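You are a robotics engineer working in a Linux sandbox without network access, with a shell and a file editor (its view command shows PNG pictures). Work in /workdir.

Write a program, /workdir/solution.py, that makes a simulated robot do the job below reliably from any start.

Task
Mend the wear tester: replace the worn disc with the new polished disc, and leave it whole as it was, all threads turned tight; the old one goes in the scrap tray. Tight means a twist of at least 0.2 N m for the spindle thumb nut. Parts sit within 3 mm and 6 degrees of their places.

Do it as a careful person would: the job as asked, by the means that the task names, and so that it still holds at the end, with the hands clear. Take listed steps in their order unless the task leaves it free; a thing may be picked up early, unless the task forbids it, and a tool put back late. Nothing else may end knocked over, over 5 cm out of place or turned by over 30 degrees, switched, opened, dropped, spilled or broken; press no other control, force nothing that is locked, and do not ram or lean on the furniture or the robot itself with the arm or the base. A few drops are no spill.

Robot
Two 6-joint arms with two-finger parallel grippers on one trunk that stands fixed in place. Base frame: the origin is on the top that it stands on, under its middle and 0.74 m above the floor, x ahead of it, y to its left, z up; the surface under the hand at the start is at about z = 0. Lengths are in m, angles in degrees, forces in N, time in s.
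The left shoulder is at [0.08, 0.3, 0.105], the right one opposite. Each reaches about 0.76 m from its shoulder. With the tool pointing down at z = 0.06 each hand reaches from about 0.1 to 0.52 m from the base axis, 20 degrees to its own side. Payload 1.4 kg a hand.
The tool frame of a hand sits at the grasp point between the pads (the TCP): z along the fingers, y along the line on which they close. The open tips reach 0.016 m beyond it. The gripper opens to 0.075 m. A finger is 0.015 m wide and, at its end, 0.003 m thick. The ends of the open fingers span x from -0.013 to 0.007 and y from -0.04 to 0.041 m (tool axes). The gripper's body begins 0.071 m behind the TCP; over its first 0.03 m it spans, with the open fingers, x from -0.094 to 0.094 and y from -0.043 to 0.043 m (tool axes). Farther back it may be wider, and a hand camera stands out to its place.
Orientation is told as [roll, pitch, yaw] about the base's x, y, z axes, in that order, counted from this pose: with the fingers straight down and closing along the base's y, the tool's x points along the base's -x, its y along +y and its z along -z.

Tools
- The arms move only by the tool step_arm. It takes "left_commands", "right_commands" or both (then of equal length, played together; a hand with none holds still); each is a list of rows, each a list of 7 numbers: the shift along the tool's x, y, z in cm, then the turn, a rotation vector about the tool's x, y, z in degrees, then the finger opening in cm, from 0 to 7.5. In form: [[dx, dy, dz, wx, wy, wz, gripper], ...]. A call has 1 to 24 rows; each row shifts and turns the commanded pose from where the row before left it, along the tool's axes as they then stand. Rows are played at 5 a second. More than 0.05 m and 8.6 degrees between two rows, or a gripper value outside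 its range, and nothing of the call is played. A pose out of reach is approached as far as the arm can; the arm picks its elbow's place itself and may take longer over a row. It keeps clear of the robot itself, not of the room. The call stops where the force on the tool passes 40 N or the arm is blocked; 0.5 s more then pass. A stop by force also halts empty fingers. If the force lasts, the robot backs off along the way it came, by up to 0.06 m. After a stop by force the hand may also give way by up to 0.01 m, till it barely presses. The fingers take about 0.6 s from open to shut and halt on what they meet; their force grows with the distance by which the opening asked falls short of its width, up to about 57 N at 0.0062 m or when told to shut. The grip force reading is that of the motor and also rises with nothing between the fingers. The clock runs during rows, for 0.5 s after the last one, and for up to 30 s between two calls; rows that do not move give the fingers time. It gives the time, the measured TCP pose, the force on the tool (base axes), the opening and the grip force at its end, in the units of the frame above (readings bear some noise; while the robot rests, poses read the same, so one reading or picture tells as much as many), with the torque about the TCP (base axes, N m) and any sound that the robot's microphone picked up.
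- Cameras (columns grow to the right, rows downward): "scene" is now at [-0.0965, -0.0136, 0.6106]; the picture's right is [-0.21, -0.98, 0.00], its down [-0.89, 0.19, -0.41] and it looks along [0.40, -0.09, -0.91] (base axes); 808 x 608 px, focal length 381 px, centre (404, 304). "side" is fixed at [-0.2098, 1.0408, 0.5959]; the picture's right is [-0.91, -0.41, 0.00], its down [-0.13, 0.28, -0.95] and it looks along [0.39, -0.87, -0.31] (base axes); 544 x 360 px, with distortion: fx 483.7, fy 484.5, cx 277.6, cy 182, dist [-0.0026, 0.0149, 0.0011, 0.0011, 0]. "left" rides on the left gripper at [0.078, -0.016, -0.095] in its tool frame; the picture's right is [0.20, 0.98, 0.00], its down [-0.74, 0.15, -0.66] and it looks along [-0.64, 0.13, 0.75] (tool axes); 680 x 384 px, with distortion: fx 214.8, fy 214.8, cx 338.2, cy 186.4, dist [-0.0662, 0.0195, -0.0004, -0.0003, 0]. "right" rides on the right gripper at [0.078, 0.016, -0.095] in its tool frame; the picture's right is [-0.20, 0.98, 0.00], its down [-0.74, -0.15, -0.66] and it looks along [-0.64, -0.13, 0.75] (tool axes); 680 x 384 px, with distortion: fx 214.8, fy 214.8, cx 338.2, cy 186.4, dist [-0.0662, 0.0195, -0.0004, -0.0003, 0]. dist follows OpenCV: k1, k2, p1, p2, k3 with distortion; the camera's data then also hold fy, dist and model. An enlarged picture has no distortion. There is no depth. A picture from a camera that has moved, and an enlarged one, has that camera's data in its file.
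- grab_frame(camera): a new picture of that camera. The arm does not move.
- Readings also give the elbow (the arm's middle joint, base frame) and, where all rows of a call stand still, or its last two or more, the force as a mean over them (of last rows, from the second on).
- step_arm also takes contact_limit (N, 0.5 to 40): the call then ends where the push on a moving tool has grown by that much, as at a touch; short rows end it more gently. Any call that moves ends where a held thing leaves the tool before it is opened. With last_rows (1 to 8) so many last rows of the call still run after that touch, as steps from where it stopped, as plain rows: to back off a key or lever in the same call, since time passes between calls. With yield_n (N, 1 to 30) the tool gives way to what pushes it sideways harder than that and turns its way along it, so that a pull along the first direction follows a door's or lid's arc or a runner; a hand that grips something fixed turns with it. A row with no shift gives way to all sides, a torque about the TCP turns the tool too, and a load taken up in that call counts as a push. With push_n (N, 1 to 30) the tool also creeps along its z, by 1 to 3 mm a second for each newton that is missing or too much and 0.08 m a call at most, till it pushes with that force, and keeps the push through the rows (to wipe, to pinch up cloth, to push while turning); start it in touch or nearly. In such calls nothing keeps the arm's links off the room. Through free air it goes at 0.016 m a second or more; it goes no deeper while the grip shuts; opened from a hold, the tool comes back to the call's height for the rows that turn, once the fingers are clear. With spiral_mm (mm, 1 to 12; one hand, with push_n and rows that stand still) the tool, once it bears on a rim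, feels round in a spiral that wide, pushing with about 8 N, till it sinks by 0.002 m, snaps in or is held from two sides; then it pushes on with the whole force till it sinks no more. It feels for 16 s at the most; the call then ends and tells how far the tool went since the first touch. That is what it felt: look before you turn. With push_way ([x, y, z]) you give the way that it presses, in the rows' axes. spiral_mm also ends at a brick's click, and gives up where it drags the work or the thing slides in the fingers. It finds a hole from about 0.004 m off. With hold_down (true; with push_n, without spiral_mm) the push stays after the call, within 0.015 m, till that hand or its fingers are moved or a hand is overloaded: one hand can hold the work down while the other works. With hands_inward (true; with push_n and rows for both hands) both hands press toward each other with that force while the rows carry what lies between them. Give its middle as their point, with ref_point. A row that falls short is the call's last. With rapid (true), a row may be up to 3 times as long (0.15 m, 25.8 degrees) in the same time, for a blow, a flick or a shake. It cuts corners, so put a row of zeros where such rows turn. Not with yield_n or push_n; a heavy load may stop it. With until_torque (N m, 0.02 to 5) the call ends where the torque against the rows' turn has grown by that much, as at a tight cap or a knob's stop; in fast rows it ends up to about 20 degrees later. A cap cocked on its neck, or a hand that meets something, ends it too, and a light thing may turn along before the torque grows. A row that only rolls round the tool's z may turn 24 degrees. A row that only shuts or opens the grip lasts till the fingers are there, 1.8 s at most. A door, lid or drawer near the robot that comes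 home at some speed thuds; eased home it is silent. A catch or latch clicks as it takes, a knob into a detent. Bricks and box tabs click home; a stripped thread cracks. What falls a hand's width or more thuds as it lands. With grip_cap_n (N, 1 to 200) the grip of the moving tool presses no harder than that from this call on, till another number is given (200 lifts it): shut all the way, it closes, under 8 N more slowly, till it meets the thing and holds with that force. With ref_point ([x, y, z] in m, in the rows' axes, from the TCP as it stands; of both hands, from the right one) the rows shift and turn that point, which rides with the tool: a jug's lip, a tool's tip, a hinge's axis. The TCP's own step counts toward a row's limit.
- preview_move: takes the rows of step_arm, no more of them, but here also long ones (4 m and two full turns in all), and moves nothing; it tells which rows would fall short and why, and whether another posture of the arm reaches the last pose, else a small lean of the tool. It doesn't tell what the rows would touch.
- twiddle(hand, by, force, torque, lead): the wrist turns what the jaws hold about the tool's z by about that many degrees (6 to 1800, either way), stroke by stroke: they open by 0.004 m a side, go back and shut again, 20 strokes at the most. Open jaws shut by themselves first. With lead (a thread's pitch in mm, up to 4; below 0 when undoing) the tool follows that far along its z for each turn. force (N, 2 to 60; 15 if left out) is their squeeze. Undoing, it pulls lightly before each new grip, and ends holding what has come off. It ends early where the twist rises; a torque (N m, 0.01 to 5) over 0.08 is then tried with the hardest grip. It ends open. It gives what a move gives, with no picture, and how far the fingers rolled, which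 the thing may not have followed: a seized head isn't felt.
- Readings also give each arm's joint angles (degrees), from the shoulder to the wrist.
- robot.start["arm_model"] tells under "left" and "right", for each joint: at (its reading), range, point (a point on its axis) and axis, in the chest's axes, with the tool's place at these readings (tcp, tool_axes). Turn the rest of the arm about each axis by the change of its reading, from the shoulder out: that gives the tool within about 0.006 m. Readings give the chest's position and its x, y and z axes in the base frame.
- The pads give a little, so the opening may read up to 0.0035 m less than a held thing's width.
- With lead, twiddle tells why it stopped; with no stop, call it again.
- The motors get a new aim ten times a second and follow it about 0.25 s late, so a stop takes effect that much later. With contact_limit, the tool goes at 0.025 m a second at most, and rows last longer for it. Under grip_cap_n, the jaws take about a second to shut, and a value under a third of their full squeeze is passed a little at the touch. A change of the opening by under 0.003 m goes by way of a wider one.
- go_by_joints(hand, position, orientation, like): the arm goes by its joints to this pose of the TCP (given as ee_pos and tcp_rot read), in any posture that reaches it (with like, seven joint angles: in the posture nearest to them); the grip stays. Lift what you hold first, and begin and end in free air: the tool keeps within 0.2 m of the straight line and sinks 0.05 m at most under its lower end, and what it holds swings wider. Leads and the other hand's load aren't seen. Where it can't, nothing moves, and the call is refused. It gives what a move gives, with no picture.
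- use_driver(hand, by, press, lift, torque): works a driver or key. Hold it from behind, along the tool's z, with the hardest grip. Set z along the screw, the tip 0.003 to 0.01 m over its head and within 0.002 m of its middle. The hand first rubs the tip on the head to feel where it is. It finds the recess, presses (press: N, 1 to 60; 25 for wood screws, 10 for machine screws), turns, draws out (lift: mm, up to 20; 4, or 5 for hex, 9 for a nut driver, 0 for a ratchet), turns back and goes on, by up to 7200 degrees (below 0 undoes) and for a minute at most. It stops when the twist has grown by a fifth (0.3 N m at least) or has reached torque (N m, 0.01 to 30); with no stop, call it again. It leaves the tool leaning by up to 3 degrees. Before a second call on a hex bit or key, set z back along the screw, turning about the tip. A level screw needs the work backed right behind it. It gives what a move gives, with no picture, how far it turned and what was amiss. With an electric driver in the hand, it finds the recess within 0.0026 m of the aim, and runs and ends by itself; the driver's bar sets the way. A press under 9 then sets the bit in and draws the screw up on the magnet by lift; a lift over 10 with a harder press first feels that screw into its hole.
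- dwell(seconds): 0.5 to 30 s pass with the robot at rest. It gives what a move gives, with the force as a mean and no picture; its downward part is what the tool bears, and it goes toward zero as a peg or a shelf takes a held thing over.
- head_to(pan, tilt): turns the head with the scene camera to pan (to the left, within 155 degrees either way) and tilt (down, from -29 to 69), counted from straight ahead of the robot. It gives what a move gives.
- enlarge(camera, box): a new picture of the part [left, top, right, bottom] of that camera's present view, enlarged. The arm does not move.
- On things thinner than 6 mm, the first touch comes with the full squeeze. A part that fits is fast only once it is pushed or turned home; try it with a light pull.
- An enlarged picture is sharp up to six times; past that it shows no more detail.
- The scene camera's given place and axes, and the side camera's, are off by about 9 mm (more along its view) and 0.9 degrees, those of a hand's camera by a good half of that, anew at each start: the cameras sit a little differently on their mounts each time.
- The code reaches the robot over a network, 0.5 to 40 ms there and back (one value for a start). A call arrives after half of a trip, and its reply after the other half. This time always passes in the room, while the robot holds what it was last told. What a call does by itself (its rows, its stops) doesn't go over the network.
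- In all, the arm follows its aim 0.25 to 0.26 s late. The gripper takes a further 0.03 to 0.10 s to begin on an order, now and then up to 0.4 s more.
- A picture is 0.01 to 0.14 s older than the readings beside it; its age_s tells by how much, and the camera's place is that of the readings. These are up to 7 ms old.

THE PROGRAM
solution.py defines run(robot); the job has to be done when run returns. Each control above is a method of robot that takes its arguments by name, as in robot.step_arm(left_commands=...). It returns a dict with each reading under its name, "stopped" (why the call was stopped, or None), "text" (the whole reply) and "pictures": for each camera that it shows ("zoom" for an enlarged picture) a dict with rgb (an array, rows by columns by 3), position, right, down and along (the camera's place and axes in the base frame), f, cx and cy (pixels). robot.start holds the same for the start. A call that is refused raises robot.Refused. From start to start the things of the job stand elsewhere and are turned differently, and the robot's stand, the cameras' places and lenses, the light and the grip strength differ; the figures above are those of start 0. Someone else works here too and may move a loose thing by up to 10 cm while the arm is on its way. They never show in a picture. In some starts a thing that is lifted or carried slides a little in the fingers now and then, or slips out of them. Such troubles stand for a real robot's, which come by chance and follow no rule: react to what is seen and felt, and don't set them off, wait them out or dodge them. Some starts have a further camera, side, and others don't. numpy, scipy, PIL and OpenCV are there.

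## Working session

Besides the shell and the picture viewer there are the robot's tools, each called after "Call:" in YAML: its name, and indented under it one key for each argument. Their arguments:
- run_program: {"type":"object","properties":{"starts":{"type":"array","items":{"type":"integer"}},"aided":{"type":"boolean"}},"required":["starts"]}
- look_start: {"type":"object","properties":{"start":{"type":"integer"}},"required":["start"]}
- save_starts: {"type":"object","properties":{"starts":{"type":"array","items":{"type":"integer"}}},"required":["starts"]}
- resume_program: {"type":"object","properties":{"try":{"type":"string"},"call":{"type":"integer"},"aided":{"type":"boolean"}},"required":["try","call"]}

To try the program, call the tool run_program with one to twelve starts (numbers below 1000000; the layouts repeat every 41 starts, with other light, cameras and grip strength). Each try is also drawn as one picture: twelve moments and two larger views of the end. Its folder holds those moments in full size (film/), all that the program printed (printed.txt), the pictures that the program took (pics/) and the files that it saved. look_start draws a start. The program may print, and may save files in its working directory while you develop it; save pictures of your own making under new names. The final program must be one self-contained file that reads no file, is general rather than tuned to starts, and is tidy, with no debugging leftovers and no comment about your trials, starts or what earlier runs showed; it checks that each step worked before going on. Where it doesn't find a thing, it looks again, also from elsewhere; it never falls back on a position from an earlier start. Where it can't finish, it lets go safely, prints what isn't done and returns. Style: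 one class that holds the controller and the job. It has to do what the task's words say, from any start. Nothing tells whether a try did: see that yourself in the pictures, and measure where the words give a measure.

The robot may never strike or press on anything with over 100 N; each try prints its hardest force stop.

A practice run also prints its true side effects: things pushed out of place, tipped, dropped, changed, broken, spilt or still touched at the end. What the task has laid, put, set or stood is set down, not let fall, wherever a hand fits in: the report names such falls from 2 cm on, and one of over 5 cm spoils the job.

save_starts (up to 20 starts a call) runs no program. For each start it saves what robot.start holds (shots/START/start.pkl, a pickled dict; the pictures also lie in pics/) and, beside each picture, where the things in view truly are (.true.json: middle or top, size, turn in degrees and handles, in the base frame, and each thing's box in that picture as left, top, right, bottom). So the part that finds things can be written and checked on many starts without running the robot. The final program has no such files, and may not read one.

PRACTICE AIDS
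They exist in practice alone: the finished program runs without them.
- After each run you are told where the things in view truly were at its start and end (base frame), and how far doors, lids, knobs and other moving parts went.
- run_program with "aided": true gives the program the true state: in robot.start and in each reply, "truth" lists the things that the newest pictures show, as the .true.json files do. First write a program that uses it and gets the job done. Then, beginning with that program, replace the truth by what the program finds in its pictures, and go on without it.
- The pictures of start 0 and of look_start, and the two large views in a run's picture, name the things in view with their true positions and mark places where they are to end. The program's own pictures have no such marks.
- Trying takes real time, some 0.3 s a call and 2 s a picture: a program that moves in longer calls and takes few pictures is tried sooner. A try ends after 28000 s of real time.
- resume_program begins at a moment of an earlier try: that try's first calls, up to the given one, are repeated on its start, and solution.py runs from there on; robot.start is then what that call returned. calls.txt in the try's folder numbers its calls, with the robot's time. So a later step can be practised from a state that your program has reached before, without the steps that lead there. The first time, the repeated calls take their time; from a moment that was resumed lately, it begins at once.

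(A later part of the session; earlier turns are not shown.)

Call:
run_program:
  starts: [8,19,25,33,10,5,11,21,7]
  aided: true

```text
start 8: the program ran to its end; ended at 914 s after 497 calls; force stops 0; side effects: none; picture: runs/032_start8/film.png
truly, at the start (base frame, m): wear tester base middle [0.326, -0.107, 0.055], turned -114.0 degrees; polished disc middle [0.271, -0.33, 0.02], turned -120.0 degrees; clamp washer middle [0.334, -0.1, 0.07], turned -114.0 degrees; pin bridge middle [0.331, -0.107, 0.105], turned -114.0 degrees; wear pin middle [0.325, -0.121, 0.117], turned -114.0 degrees; pin weight middle [0.325, -0.121, 0.148], turned -114.0 degrees; spindle thumb nut middle [0.334, -0.1, 0.081], turned -114.0 degrees; worn disc middle [0.334, -0.1, 0.062], turned -114.0 degrees; scrap tray floor top [0.291, 0.121, 0.004], turned -96.0 degrees; leaflet middle [0.56, -0.327, 0.133], turned -86.0 degrees; disc stand middle [0.271, -0.33, 0.012], turned -120.0 degrees; scrap tray middle [0.291, 0.121, 0.014], turned -96.0 degrees
truly, at the end (base frame, m): wear tester base middle [0.326, -0.107, 0.055], turned -114.0 degrees; polished disc middle [0.334, -0.101, 0.062], turned -104.0 degrees; clamp washer middle [0.335, -0.1, 0.07], turned -125.0 degrees; pin bridge middle [0.332, -0.107, 0.105], turned -114.0 degrees; wear pin middle [0.325, -0.12, 0.117], turned -113.0 degrees; pin weight middle [0.325, -0.119, 0.148], turned -125.0 degrees; spindle thumb nut middle [0.334, -0.1, 0.081], turned 47.0 degrees; worn disc middle [0.296, 0.12, 0.008], turned -67.0 degrees; scrap tray floor top [0.291, 0.121, 0.004], turned -96.0 degrees; disc stand middle [0.269, -0.329, 0.012], turned -120.0 degrees; scrap tray middle [0.291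, 0.121, 0.014], turned -96.0 degrees; leaflet middle [0.56, -0.327, 0.133], turned -86.0 degrees; yellow exposure panel middle [0.236, -0.893, 0.068], turned -90.0 degrees
Setback: the bridge slipped out of the fingers
calls 497 t 913.7 cpu 189

start 19: the program ran to its end; ended at 157 s after 81 calls; force stops 0; side effects: none; picture: runs/032_start19/film.png
truly, at the start (base frame, m): wear tester base middle [0.293, -0.119, 0.055], turned -49.0 degrees; polished disc middle [0.363, -0.377, 0.02], turned -76.0 degrees; clamp washer middle [0.29, -0.109, 0.07], turned -49.0 degrees; pin bridge middle [0.295, -0.115, 0.105], turned -49.0 degrees; wear pin middle [0.305, -0.126, 0.117], turned -49.0 degrees; pin weight middle [0.305, -0.126, 0.148], turned -49.0 degrees; spindle thumb nut middle [0.29, -0.109, 0.081], turned -49.0 degrees; worn disc middle [0.29, -0.109, 0.062], turned -49.0 degrees; scrap tray floor top [0.471, 0.098, 0.004], turned -88.0 degrees; disc stand middle [0.363, -0.377, 0.012], turned -76.0 degrees; leaflet middle [0.562, -0.342, 0.133], turned -89.0 degrees; scrap tray middle [0.471, 0.098, 0.014], turned -88.0 degrees
truly, at the end (base frame, m): wear tester base middle [0.293, -0.119, 0.055], turned -49.0 degrees; polished disc middle [0.363, -0.377, 0.02], turned -76.0 degrees; clamp washer middle [0.29, -0.109, 0.07], turned -49.0 degrees; pin bridge middle [0.031, -0.573, 0.012], turned -95.0 degrees; wear pin middle [0.033, -0.588, 0.051], turned -74.0 degrees; pin weight middle [0.129, -0.583, 0.012], turned -154.0 degrees; spindle thumb nut middle [0.29, -0.109, 0.081], turned -49.0 degrees; worn disc middle [0.29, -0.109, 0.062], turned -49.0 degrees; scrap tray floor top [0.471, 0.098, 0.004], turned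 -88.0 degrees; yellow exposure panel middle [0.236, -0.893, 0.068], turned -90.0 degrees; purple exposure panel middle [0.308, -0.893, 0.068], turned -90.0 degrees; green exposure panel middle [0.236, -0.955, 0.068], turned -90.0 degrees; disc stand middle [0.363, -0.377, 0.012], turned -76.0 degrees; panel holder middle [0.272, -0.955, 0.012], turned -90.0 degrees
Setback: the bridge slipped out of the fingers
calls 81 t 156.9 cpu 59

start 25: the program ran to its end; ended at 1767 s after 643 calls; force stops 1, the hardest at 40 N; side effects: none; picture: runs/032_start25/film.png
truly, at the start (base frame, m): wear tester base middle [0.266, -0.05, 0.055], turned -88.0 degrees; polished disc middle [0.374, -0.245, 0.02], turned -79.0 degrees; clamp washer middle [0.27, -0.04, 0.07], turned -88.0 degrees; pin bridge middle [0.271, -0.048, 0.105], turned -88.0 degrees; wear pin middle [0.271, -0.063, 0.117], turned -88.0 degrees; pin weight middle [0.271, -0.063, 0.148], turned -88.0 degrees; spindle thumb nut middle [0.27, -0.04, 0.081], turned -88.0 degrees; worn disc middle [0.27, -0.04, 0.062], turned -88.0 degrees; scrap tray floor top [0.467, 0.218, 0.004], turned -68.0 degrees; disc stand middle [0.374, -0.245, 0.012], turned -79.0 degrees; scrap tray middle [0.467, 0.218, 0.014], turned -68.0 degrees; leaflet middle [0.556, -0.316, 0.133], turned -90.0 degrees
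truly, at the end (base frame, m): wear tester base middle [0.266, -0.05, 0.055], turned -88.0 degrees; polished disc middle [0.271, -0.04, 0.062], turned -28.0 degrees; clamp washer middle [0.271, -0.04, 0.07], turned -98.0 degrees; pin bridge middle [0.27, -0.048, 0.105], turned -88.0 degrees; wear pin middle [0.249, -0.488, 0.01], turned 124.0 degrees; pin weight middle [0.357, -0.368, 0.012], turned -144.0 degrees; spindle thumb nut middle [0.27, -0.04, 0.081], turned 77.0 degrees; worn disc middle [0.471, 0.217, 0.008], turned -57.0 degrees; scrap tray floor top [0.467, 0.218, 0.004], turned -68.0 degrees; disc stand middle [0.371, -0.246, 0.012], turned -79.0 degrees; yellow exposure panel middle [0.236, -0.793, 0.068], turned -90.0 degrees; leaflet middle [0.556, -0.316, 0.133], turned -90.0 degrees; purple exposure panel middle [0.308, -0.793, 0.068], turned -90.0 degrees; scrap tray middle [0.467, 0.218, 0.014], turned -68.0 degrees
Setback: the bridge slipped out of the fingers
Setback: the bridge is not where it was
Setback: the bridge is not where it was
Setback: the bridge is not where it was
Setback: the bridge is not where it was
Setback: the bridge is not where it was
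Setback: the pin is out of reach
Setback: the pin is out of reach
Setback: the pin is out of reach
Setback: the pin is out of reach
Setback: the pin is out of reach
Setback: the pin is out of reach
Setback: the pin is out of reach
Setback: the pin is out of reach
Not done (too many setbacks): weight to pin
calls 643 t 1766.9 cpu 935

start 33: the program ran to its end; ended at 944 s after 275 calls; force stops 0; side effects: none; picture: runs/032_start33/film.png
truly, at the start (base frame, m): wear tester base middle [0.317, -0.108, 0.055], turned -133.0 degrees; polished disc middle [0.25, -0.387, 0.02], turned -121.0 degrees; clamp washer middle [0.328, -0.104, 0.07], turned -133.0 degrees; pin bridge middle [0.322, -0.11, 0.105], turned -133.0 degrees; wear pin middle [0.312, -0.121, 0.117], turned -133.0 degrees; pin weight middle [0.312, -0.121, 0.148], turned -133.0 degrees; spindle thumb nut middle [0.328, -0.104, 0.081], turned -133.0 degrees; worn disc middle [0.328, -0.104, 0.062], turned -133.0 degrees; scrap tray floor top [0.337, 0.12, 0.004], turned -123.0 degrees; disc stand middle [0.25, -0.387, 0.012], turned -121.0 degrees; leaflet middle [0.523, -0.465, 0.133], turned -91.0 degrees; scrap tray middle [0.337, 0.12, 0.014], turned -123.0 degrees
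truly, at the end (base frame, m): wear tester base middle [0.317, -0.108, 0.055], turned -133.0 degrees; polished disc middle [0.25, -0.387, 0.02], turned -121.0 degrees; clamp washer middle [0.328, -0.104, 0.07], turned -133.0 degrees; pin bridge middle [0.221, -0.168, 0.053], turned -79.0 degrees; wear pin middle [0.21, -0.185, 0.038], turned -65.0 degrees; pin weight middle [0.112, -0.598, 0.012], turned 110.0 degrees; spindle thumb nut middle [0.328, -0.104, 0.081], turned -133.0 degrees; worn disc middle [0.328, -0.104, 0.062], turned -133.0 degrees; scrap tray floor top [0.337, 0.12, 0.004], turned -123.0 degrees; disc stand middle [0.25, -0.387, 0.012], turned -121.0 degrees; leaflet middle [0.523, -0.465, 0.133], turned -91.0 degrees; scrap tray middle [0.337, 0.12, 0.014], turned -123.0 degrees
Setback: the bridge slipped out of the fingers
Setback: the bridge is not where it was
Setback: the bridge is not where it was
Setback: the bridge is not where it was
Setback: the bridge is not where it was
Setback: the bridge is not where it was
Setback: the bridge is not where it was
Setback: the bridge is not where it was
Not done (too many setbacks): bridge to table; nut to table; washer to table; worn disc to tray; new disc to tester; washer to tester; nut to tester; bridge to tester; weight to pin
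calls 275 t 944.2 cpu 644

start 10: the program ran to its end; ended at 1298 s after 551 calls; force stops 2, the hardest at 45 N; side effects: none; picture: runs/032_start10/film.png
truly, at the start (base frame, m): wear tester base middle [0.339, -0.107, 0.055], turned -71.0 degrees; polished disc middle [0.333, -0.346, 0.02], turned -57.0 degrees; clamp washer middle [0.341, -0.096, 0.07], turned -71.0 degrees; pin bridge middle [0.343, -0.103, 0.105], turned -71.0 degrees; wear pin middle [0.348, -0.117, 0.117], turned -71.0 degrees; pin weight middle [0.348, -0.117, 0.148], turned -71.0 degrees; spindle thumb nut middle [0.341, -0.096, 0.081], turned -71.0 degrees; worn disc middle [0.341, -0.096, 0.062], turned -71.0 degrees; scrap tray floor top [0.389, 0.166, 0.004], turned -100.0 degrees; disc stand middle [0.333, -0.346, 0.012], turned -57.0 degrees; scrap tray middle [0.389, 0.166, 0.014], turned -100.0 degrees; leaflet middle [0.565, -0.39, 0.133], turned -95.0 degrees
truly, at the end (base frame, m): wear tester base middle [0.339, -0.107, 0.055], turned -71.0 degrees; polished disc middle [0.34, -0.096, 0.062], turned 39.0 degrees; clamp washer middle [0.34, -0.095, 0.07], turned -70.0 degrees; pin bridge middle [0.343, -0.103, 0.105], turned -71.0 degrees; wear pin middle [0.301, -0.512, 0.01], turned 44.0 degrees; pin weight middle [0.189, -0.107, 0.012], turned -15.0 degrees; spindle thumb nut middle [0.34, -0.096, 0.081], turned 20.0 degrees; worn disc middle [0.395, 0.16, 0.008], turned -99.0 degrees; scrap tray floor top [0.389, 0.166, 0.004], turned -100.0 degrees; disc stand middle [0.329, -0.348, 0.012], turned -54.0 degrees; scrap tray middle [0.389, 0.166, 0.014], turned -100.0 degrees; leaflet middle [0.565, -0.39, 0.133], turned -95.0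 degrees; yellow exposure panel middle [0.236, -0.843, 0.068], turned -90.0 degrees
Setback: the bridge slipped out of the fingers
Setback: the right arm was stopped on its way
Setback: the pin is not where it was
Setback: the pin is not where it was
Setback: the pin is not where it was
Setback: the pin is not where it was
Setback: the pin is not where it was
Setback: the pin is not where it was
Setback: the pin is not where it was
Not done (too many setbacks): weight to pin
calls 551 t 1297.5 cpu 548

start 5: the program ran to its end; ended at 176 s after 80 calls; force stops 0; side effects: none; picture: runs/032_start5/film.png
truly, at the start (base frame, m): wear tester base middle [0.244, -0.066, 0.055], turned -122.0 degrees; polished disc middle [0.224, -0.291, 0.02], turned -76.0 degrees; clamp washer middle [0.253, -0.061, 0.07], turned -122.0 degrees; pin bridge middle [0.249, -0.067, 0.105], turned -122.0 degrees; wear pin middle [0.241, -0.08, 0.117], turned -122.0 degrees; pin weight middle [0.241, -0.08, 0.148], turned -122.0 degrees; spindle thumb nut middle [0.253, -0.061, 0.081], turned -122.0 degrees; worn disc middle [0.253, -0.061, 0.062], turned -122.0 degrees; scrap tray floor top [0.369, 0.264, 0.004], turned -57.0 degrees; leaflet middle [0.499, -0.257, 0.133], turned -84.0 degrees; scrap tray middle [0.369, 0.264, 0.014], turned -57.0 degrees; disc stand middle [0.224, -0.291, 0.012], turned -76.0 degrees
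truly, at the end (base frame, m): wear tester base middle [0.244, -0.066, 0.055], turned -122.0 degrees; polished disc middle [0.224, -0.291, 0.02], turned -76.0 degrees; clamp washer middle [0.253, -0.061, 0.07], turned -122.0 degrees; pin bridge middle [0.031, -0.564, 0.012], turned 85.0 degrees; wear pin middle [0.035, -0.549, 0.051], turned 80.0 degrees; pin weight middle [0.324, -0.4, 0.012], turned 170.0 degrees; spindle thumb nut middle [0.253, -0.061, 0.081], turned -122.0 degrees; worn disc middle [0.253, -0.061, 0.062], turned -122.0 degrees; scrap tray floor top [0.369, 0.264, 0.004], turned -57.0 degrees; yellow exposure panel middle [0.236, -0.793, 0.068], turned -90.0 degrees; scrap tray middle [0.369, 0.264, 0.014], turned -57.0 degrees; green exposure panel middle [0.236, -0.855, 0.068], turned -90.0 degrees; purple exposure panel middle [0.308, -0.793, 0.068], turned -90.0 degrees; disc stand middle [0.224, -0.291, 0.012], turned -76.0 degrees; panel holder middle [0.272, -0.855, 0.012], turned -90.0 degrees; red exposure panel middle [0.308, -0.855, 0.068], turned -90.0 degrees
Setback: the bridge slipped out of the fingers
calls 80 t 175.7 cpu 79

start 11: the program ran to its end; ended at 392 s after 154 calls; force stops 0; side effects: none; picture: runs/032_start11/film.png
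truly, at the start (base frame, m): wear tester base middle [0.249, -0.169, 0.055], turned -104.0 degrees; polished disc middle [0.22, -0.39, 0.02], turned -87.0 degrees; clamp washer middle [0.256, -0.161, 0.07], turned -104.0 degrees; pin bridge middle [0.254, -0.169, 0.105], turned -104.0 degrees; wear pin middle [0.251, -0.183, 0.117], turned -104.0 degrees; pin weight middle [0.251, -0.183, 0.148], turned -104.0 degrees; spindle thumb nut middle [0.256, -0.161, 0.081], turned -104.0 degrees; worn disc middle [0.256, -0.161, 0.062], turned -104.0 degrees; scrap tray floor top [0.34, 0.094, 0.004], turned -77.0 degrees; disc stand middle [0.22, -0.39, 0.012], turned -87.0 degrees; scrap tray middle [0.34, 0.094, 0.014], turned -77.0 degrees; leaflet middle [0.495, -0.46, 0.133], turned -82.0 degrees
truly, at the end (base frame, m): wear tester base middle [0.249, -0.169, 0.055], turned -104.0 degrees; polished disc middle [0.22, -0.39, 0.02], turned -87.0 degrees; clamp washer middle [0.256, -0.161, 0.07], turned -104.0 degrees; pin bridge middle [0.318, -0.472, 0.012], turned 85.0 degrees; wear pin middle [0.054, -0.614, 0.01], turned -63.0 degrees; pin weight middle [-0.026, -0.55, 0.012], turned 109.0 degrees; spindle thumb nut middle [0.256, -0.161, 0.081], turned -104.0 degrees; worn disc middle [0.256, -0.161, 0.062], turned -104.0 degrees; scrap tray floor top [0.34, 0.094, 0.004], turned -77.0 degrees; disc stand middle [0.22, -0.39, 0.012], turned -87.0 degrees; leaflet middle [0.495, -0.46, 0.133], turned -82.0 degrees; scrap tray middle [0.34, 0.094, 0.014], turned -77.0 degrees
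Setback: the bridge slipped out of the fingers
calls 154 t 392.2 cpu 174

start 21: the program ran to its end; ended at 293 s after 120 calls; force stops 0; side effects: none; picture: runs/032_start21/film.png
truly, at the start (base frame, m): wear tester base middle [0.302, -0.131, 0.055], turned -104.0 degrees; polished disc middle [0.358, -0.39, 0.02], turned -64.0 degrees; clamp washer middle [0.309, -0.123, 0.07], turned -104.0 degrees; pin bridge middle [0.307, -0.131, 0.105], turned -104.0 degrees; wear pin middle [0.304, -0.145, 0.117], turned -104.0 degrees; pin weight middle [0.304, -0.145, 0.148], turned -104.0 degrees; spindle thumb nut middle [0.309, -0.123, 0.081], turned -104.0 degrees; worn disc middle [0.309, -0.123, 0.062], turned -104.0 degrees; scrap tray floor top [0.349, 0.124, 0.004], turned -117.0 degrees; disc stand middle [0.358, -0.39, 0.012], turned -64.0 degrees; leaflet middle [0.568, -0.275, 0.133], turned -88.0 degrees; scrap tray middle [0.349, 0.124, 0.014], turned -117.0 degrees
truly, at the end (base frame, m): wear tester base middle [0.302, -0.131, 0.055], turned -104.0 degrees; polished disc middle [0.363, -0.398, 0.02], turned -64.0 degrees; clamp washer middle [0.309, -0.123, 0.07], turned -104.0 degrees; pin bridge middle [0.029, -0.607, 0.012], turned 67.0 degrees; wear pin middle [0.338, -0.536, 0.01], turned 42.0 degrees; pin weight middle [0.142, -0.581, 0.012], turned 144.0 degrees; spindle thumb nut middle [0.309, -0.123, 0.081], turned -104.0 degrees; worn disc middle [0.309, -0.123, 0.062], turned -104.0 degrees; scrap tray floor top [0.349, 0.124, 0.004], turned -117.0 degrees; disc stand middle [0.363, -0.399, 0.012], turned -64.0 degrees; yellow exposure panel middle [0.236, -0.893, 0.068], turned -90.0 degrees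; scrap tray middle [0.349, 0.124, 0.014], turned -117.0 degrees; purple exposure panel middle [0.308, -0.893, 0.068], turned -90.0 degrees
Setback: the bridge slipped out of the fingers
calls 120 t 292.7 cpu 127

start 7: the program ran to its end; ended at 698 s after 390 calls; force stops 0; side effects: none; picture: runs/032_start7/film.png
truly, at the start (base frame, m): wear tester base middle [0.224, -0.007, 0.055], turned -149.0 degrees; polished disc middle [0.227, -0.289, 0.02], turned -113.0 degrees; clamp washer middle [0.235, -0.006, 0.07], turned -149.0 degrees; pin bridge middle [0.229, -0.01, 0.105], turned -149.0 degrees; wear pin middle [0.216, -0.018, 0.117], turned -149.0 degrees; pin weight middle [0.216, -0.018, 0.148], turned -149.0 degrees; spindle thumb nut middle [0.235, -0.006, 0.081], turned -149.0 degrees; worn disc middle [0.235, -0.006, 0.062], turned -149.0 degrees; scrap tray floor top [0.369, 0.221, 0.004], turned -103.0 degrees; scrap tray middle [0.369, 0.221, 0.014], turned -103.0 degrees; leaflet middle [0.54, -0.273, 0.133], turned -102.0 degrees; disc stand middle [0.227, -0.289, 0.012], turned -113.0 degrees
truly, at the end (base frame, m): wear tester base middle [0.224, -0.007, 0.055], turned -149.0 degrees; polished disc middle [0.166, -0.34, 0.004], turned 14.0 degrees; clamp washer middle [0.344, -0.336, 0.004], turned 152.0 degrees; pin bridge middle [0.152, -0.543, 0.012], turned 140.0 degrees; wear pin middle [0.141, -0.535, 0.051], turned 141.0 degrees; pin weight middle [0.318, -0.215, 0.012], turned 169.0 degrees; spindle thumb nut middle [0.245, -0.181, 0.008], turned -104.0 degrees; worn disc middle [0.366, 0.217, 0.008], turned -98.0 degrees; scrap tray floor top [0.365, 0.218, 0.004], turned -103.0 degrees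; disc stand middle [0.24, -0.279, 0.012], turned -114.0 degrees; yellow exposure panel middle [0.236, -0.793, 0.068], turned -90.0 degrees; scrap tray middle [0.365, 0.218, 0.014], turned -103.0 degrees; purple exposure panel middle [0.308, -0.793, 0.068], turned -90.0 degrees; leaflet middle [0.54, -0.273, 0.133], turned -102.0 degrees; green exposure panel middle [0.236, -0.855, 0.068], turned -90.0 degrees; red exposure panel middle [0.308, -0.855, 0.068], turned -90.0 degrees
Setback: the new disc slipped out of the fingers
Setback: the new disc is not where it was
Setback: the new disc is not where it was
Setback: the new disc is not where it was
Not done (the new disc is nowhere to be seen): new disc to tester; washer to tester; nut to tester; bridge to tester; weight to pin
calls 390 t 698.1 cpu 243
```

```bash
cd /workdir/dev; cat > ev.sh <<'EOF'
#!/bin/bash
# ev.sh run fromregex [n] : main events
grep -A9000 -E "$2" ../runs/$1/log.txt | grep -v "STOP None" | grep -E '^== pin|!! #|found|examined|plan|STOP|fingers 0|parking|touch|Error' | uniq -f2 | sed -E 's/ cpu [0-9.]+//; s/ +/ /g; s/\(right hand\).*limit//' | cut -c1-${W:-140} | head -${3:-30}
EOF
chmod +x ev.sh; echo 25; ./ev.sh 032_start25 "TEST DROP" 22; ./ev.sh 032_start25 "== weight -> pin" 10; echo 33; ./ev.sh 032_start33 "TEST DROP" 12; echo 10; ./ev.sh 032_start10 "== weight -> pin" 16
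```

```text
25
!! #45 the bridge slipped out of the fingers
 #55 examined mid [ 0.188 -0.125 0.03 ] tilt 90 yaw -89 | truth [0.184, -0.124, 0.014] tilt 90 yaw -89.0
 #55 found bridge table mid [ 0.188 -0.125 0.03 ] tilt 90 yaw -89 | truth [0.184, -0.124, 0.014] tilt 90 yaw -89.0
 #65 examined mid [ 0.206 -0.042 0.014] tilt 81 yaw -97 | truth [0.135, -0.133, 0.013] tilt 92 yaw -100.0
 #65 found pin table mid [ 0.206 -0.042 0.014] tilt 81 yaw -97 | truth [0.135, -0.133, 0.013] tilt 92 yaw -100.0
 plan merit 4.9 right [ 37 167 24 -6 8 54] w 12 down 40->0
 #74 fingers 0 gap 0.0 force 45.0 F[1.8, 0.4, 0.3]
!! #74 the bridge is not where it was
 #83 examined mid [ 0.192 -0.132 0.014] tilt 90 yaw -89 | truth [0.184, -0.124, 0.014] tilt 90 yaw -89.0
 #83 found bridge table mid [ 0.192 -0.132 0.014] tilt 90 yaw -89 | truth [0.184, -0.124, 0.014] tilt 90 yaw -89.0
 #86 found pin bridge mid [ 0.126 -0.139 0.01 ] tilt 95 yaw -93 | truth [0.135, -0.133, 0.013] tilt 92 yaw -100.0
 plan merit 4.0 right [ 35 163 21 0 0 55] w 12 down 40->0
!! #88 the bridge is not where it was
 #98 examined mid [ 0.19 -0.131 0.023] tilt 90 yaw -87 | truth [0.184, -0.124, 0.014] tilt 90 yaw -89.0
 #98 found bridge table mid [ 0.19 -0.131 0.023] tilt 90 yaw -87 | truth [0.184, -0.124, 0.014] tilt 90 yaw -89.0
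 #113 examined mid [ 0.127 -0.137 0.014] tilt 81 yaw 155 | truth [0.135, -0.133, 0.013] tilt 92 yaw -100.0
 #113 found pin table mid [ 0.127 -0.137 0.014] tilt 81 yaw 155 | truth [0.135, -0.133, 0.013] tilt 92 yaw -100.0
 plan merit 4.9 right [ 39 171 26 -6 8 53] w 12 down 40->0
 #121 fingers 0 gap 0.0 force 45.2 F[-0.6, -1.4, 0.4]
!! #121 the bridge is not where it was
 #130 examined mid [ 0.19 -0.129 0.032] tilt 90 yaw -88 | truth [0.184, -0.124, 0.014] tilt 90 yaw -89.0
 #130 found bridge table mid [ 0.19 -0.129 0.032] tilt 90 yaw -88 | truth [0.184, -0.124, 0.014] tilt 90 yaw -89.0
== pin -> bridge #627 t=1743.0
 plan merit -42.2 right [ 31 249 21 -24 4 -33] w 22 down 81->81
!! #627 the pin is out of reach
== pin -> bridge #629 t=1747.2
 plan merit -42.2 right [ 31 249 21 -24 4 -33] w 22 down 81->81
!! #629 the pin is out of reach
== pin -> bridge #631 t=1749.5
 plan merit -42.2 right [ 31 249 21 -24 4 -33] w 22 down 81->81
!! #631 the pin is out of reach
== pin -> bridge #633 t=1751.7
33
!! #45 the bridge slipped out of the fingers
 #55 examined mid [ 0.209 -0.173 0.072] tilt 90 yaw -79 | truth [0.221, -0.168, 0.053] tilt 139 yaw -79.0
 #55 found bridge table mid [ 0.209 -0.173 0.072] tilt 90 yaw -79 | truth [0.221, -0.168, 0.053] tilt 139 yaw -79.0
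 #63 examined None
 #71 examined mid [ 0.185 -0.179 0.014] tilt 81 yaw -154 | truth [0.21, -0.185, 0.038] tilt 136 yaw -65.0
 #71 found pin table mid [ 0.185 -0.179 0.014] tilt 81 yaw -154 | truth [0.21, -0.185, 0.038] tilt 136 yaw -65.0
 plan merit 4.3 right [ 44 199 89 -11 16 55] w 12 down 42->0
 #80 fingers 0 gap 0.0 force 40.2 F[0.8, -0.5, 1.6]
!! #80 the bridge is not where it was
 #90 examined mid [ 0.21 -0.173 0.069] tilt 90 yaw -80 | truth [0.221, -0.168, 0.053] tilt 139 yaw -79.0
 #90 found bridge table mid [ 0.21 -0.173 0.069] tilt 90 yaw -80 | truth [0.221, -0.168, 0.053] tilt 139 yaw -79.0
 #99 examined mid [ 0.192 -0.181 0.014] tilt 81 yaw -153 | truth [0.21, -0.185, 0.038] tilt 136 yaw -65.0
10
== pin -> bridge #431 t=834.8
 plan merit 1.8 right [-42 303 20 -38 5 4] w 22 down 81->81
 #437 step_arm {} STOP stopped in row 6  at 45 N (the readings are from after the stop); the commanded pose is now the measured one {'stops 
!! #437 the right arm was stopped on its way
== pin -> bridge #439 t=853.9
 plan merit 1.8 right [-42 323 20 -38 6 3] w 22 down 81->81
!! #441 the pin is not where it was
 #457 examined mid [ 0.293 -0.507 0.014] tilt 81 yaw 178 | truth [0.301, -0.512, 0.01] tilt 84 yaw 44.0
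 #457 found pin table mid [ 0.293 -0.507 0.014] tilt 81 yaw 178 | truth [0.301, -0.512, 0.01] tilt 84 yaw 44.0
== pin -> bridge #457 t=920.8
 plan merit 1.8 right [-42 307 20 -38 7 -4] w 22 down 81->81
!! #459 the pin is not where it was
 #475 examined mid [ 0.292 -0.507 0.014] tilt 81 yaw -180 | truth [0.301, -0.512, 0.01] tilt 84 yaw 44.0
 #475 found pin table mid [ 0.292 -0.507 0.014] tilt 81 yaw -180 | truth [0.301, -0.512, 0.01] tilt 84 yaw 44.0
== pin -> bridge #475 t=993.1
 plan merit 1.8 right [-42 307 20 -38 7 -3] w 22 down 81->81
```

```bash
cd /workdir; ls; ls dev; wc -l dev/p*.py; cat dev/build.sh
```

```text
__pycache__
dev
pics
runs
shots
solution.py
start0
summ.py
G.pkl
GF.pkl
GF2.pkl
all0.png
all1.png
ba.py
ba0.py
bak
bak22
bak25
bak27
bak29
build.sh
chk.py
e1.py
e2.py
e3.py
e_10.py
e_11.py
e_12.py
e_13.py
e_14.py
e_3.py
e_4.py
e_5.py
e_6.py
e_7.py
e_8.py
e_9.py
e_big.py
e_big2.py
ed.py
ev.sh
fing0.py
fing1.py
geo.py
hook.py
kin.py
layouts.json
lg.sh
load.py
m.png
mk.sh
mo.py
mosaic.py
off.py
p1_math.py
p2_shapes.py
p3_vision.py
p4_things.py
p5_arms.py
p6_table.py
p7_job.py
prog.py
refit.py
sf.py
sm.py
t1.py
t10.py
t11.py
t12.py
t13.py
t14.py
t2.py
t20.py
t21.py
t22.py
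t23.py
t24.py
t25.py
t26.py
t27.py
t28.py
t3.py
t30.py
t31.py
t32.py
t33.py
t34.py
t35.py
t36.py
t37.py
t38.py
t4.py
t40.py
t41.py
t42.py
t43.py
t44.py
t5.py
t6.py
t7.py
t8.py
t9.py
tplan.py
tu.py
tv.py
tw.py
tx.py
vis0.py
x_nut.py
x_nut2.py
x_prev.py
x_sp.py
   104 dev/p1_math.py
    81 dev/p2_shapes.py
   228 dev/p3_vision.py
   222 dev/p4_things.py
    65 dev/p5_arms.py
   163 dev/p6_table.py
  1089 dev/p7_job.py
  1952 dev/prog.py
  3904 total
#!/bin/bash
# build.sh            -> solution.py with the dev hook; build.sh final -> without; extra args: python lines appended
cd /workdir/dev; cat p1_math.py p2_shapes.py p3_vision.py p4_things.py p5_arms.py p6_table.py p7_job.py > /workdir/dev/prog.py
if [ "$1" = final ]; then cp prog.py ../solution.py; else cat prog.py hook.py > ../solution.py; for l in "$@"; do echo "$l" >> ../solution.py; done; fi
python3 -m py_compile ../solution.py
```

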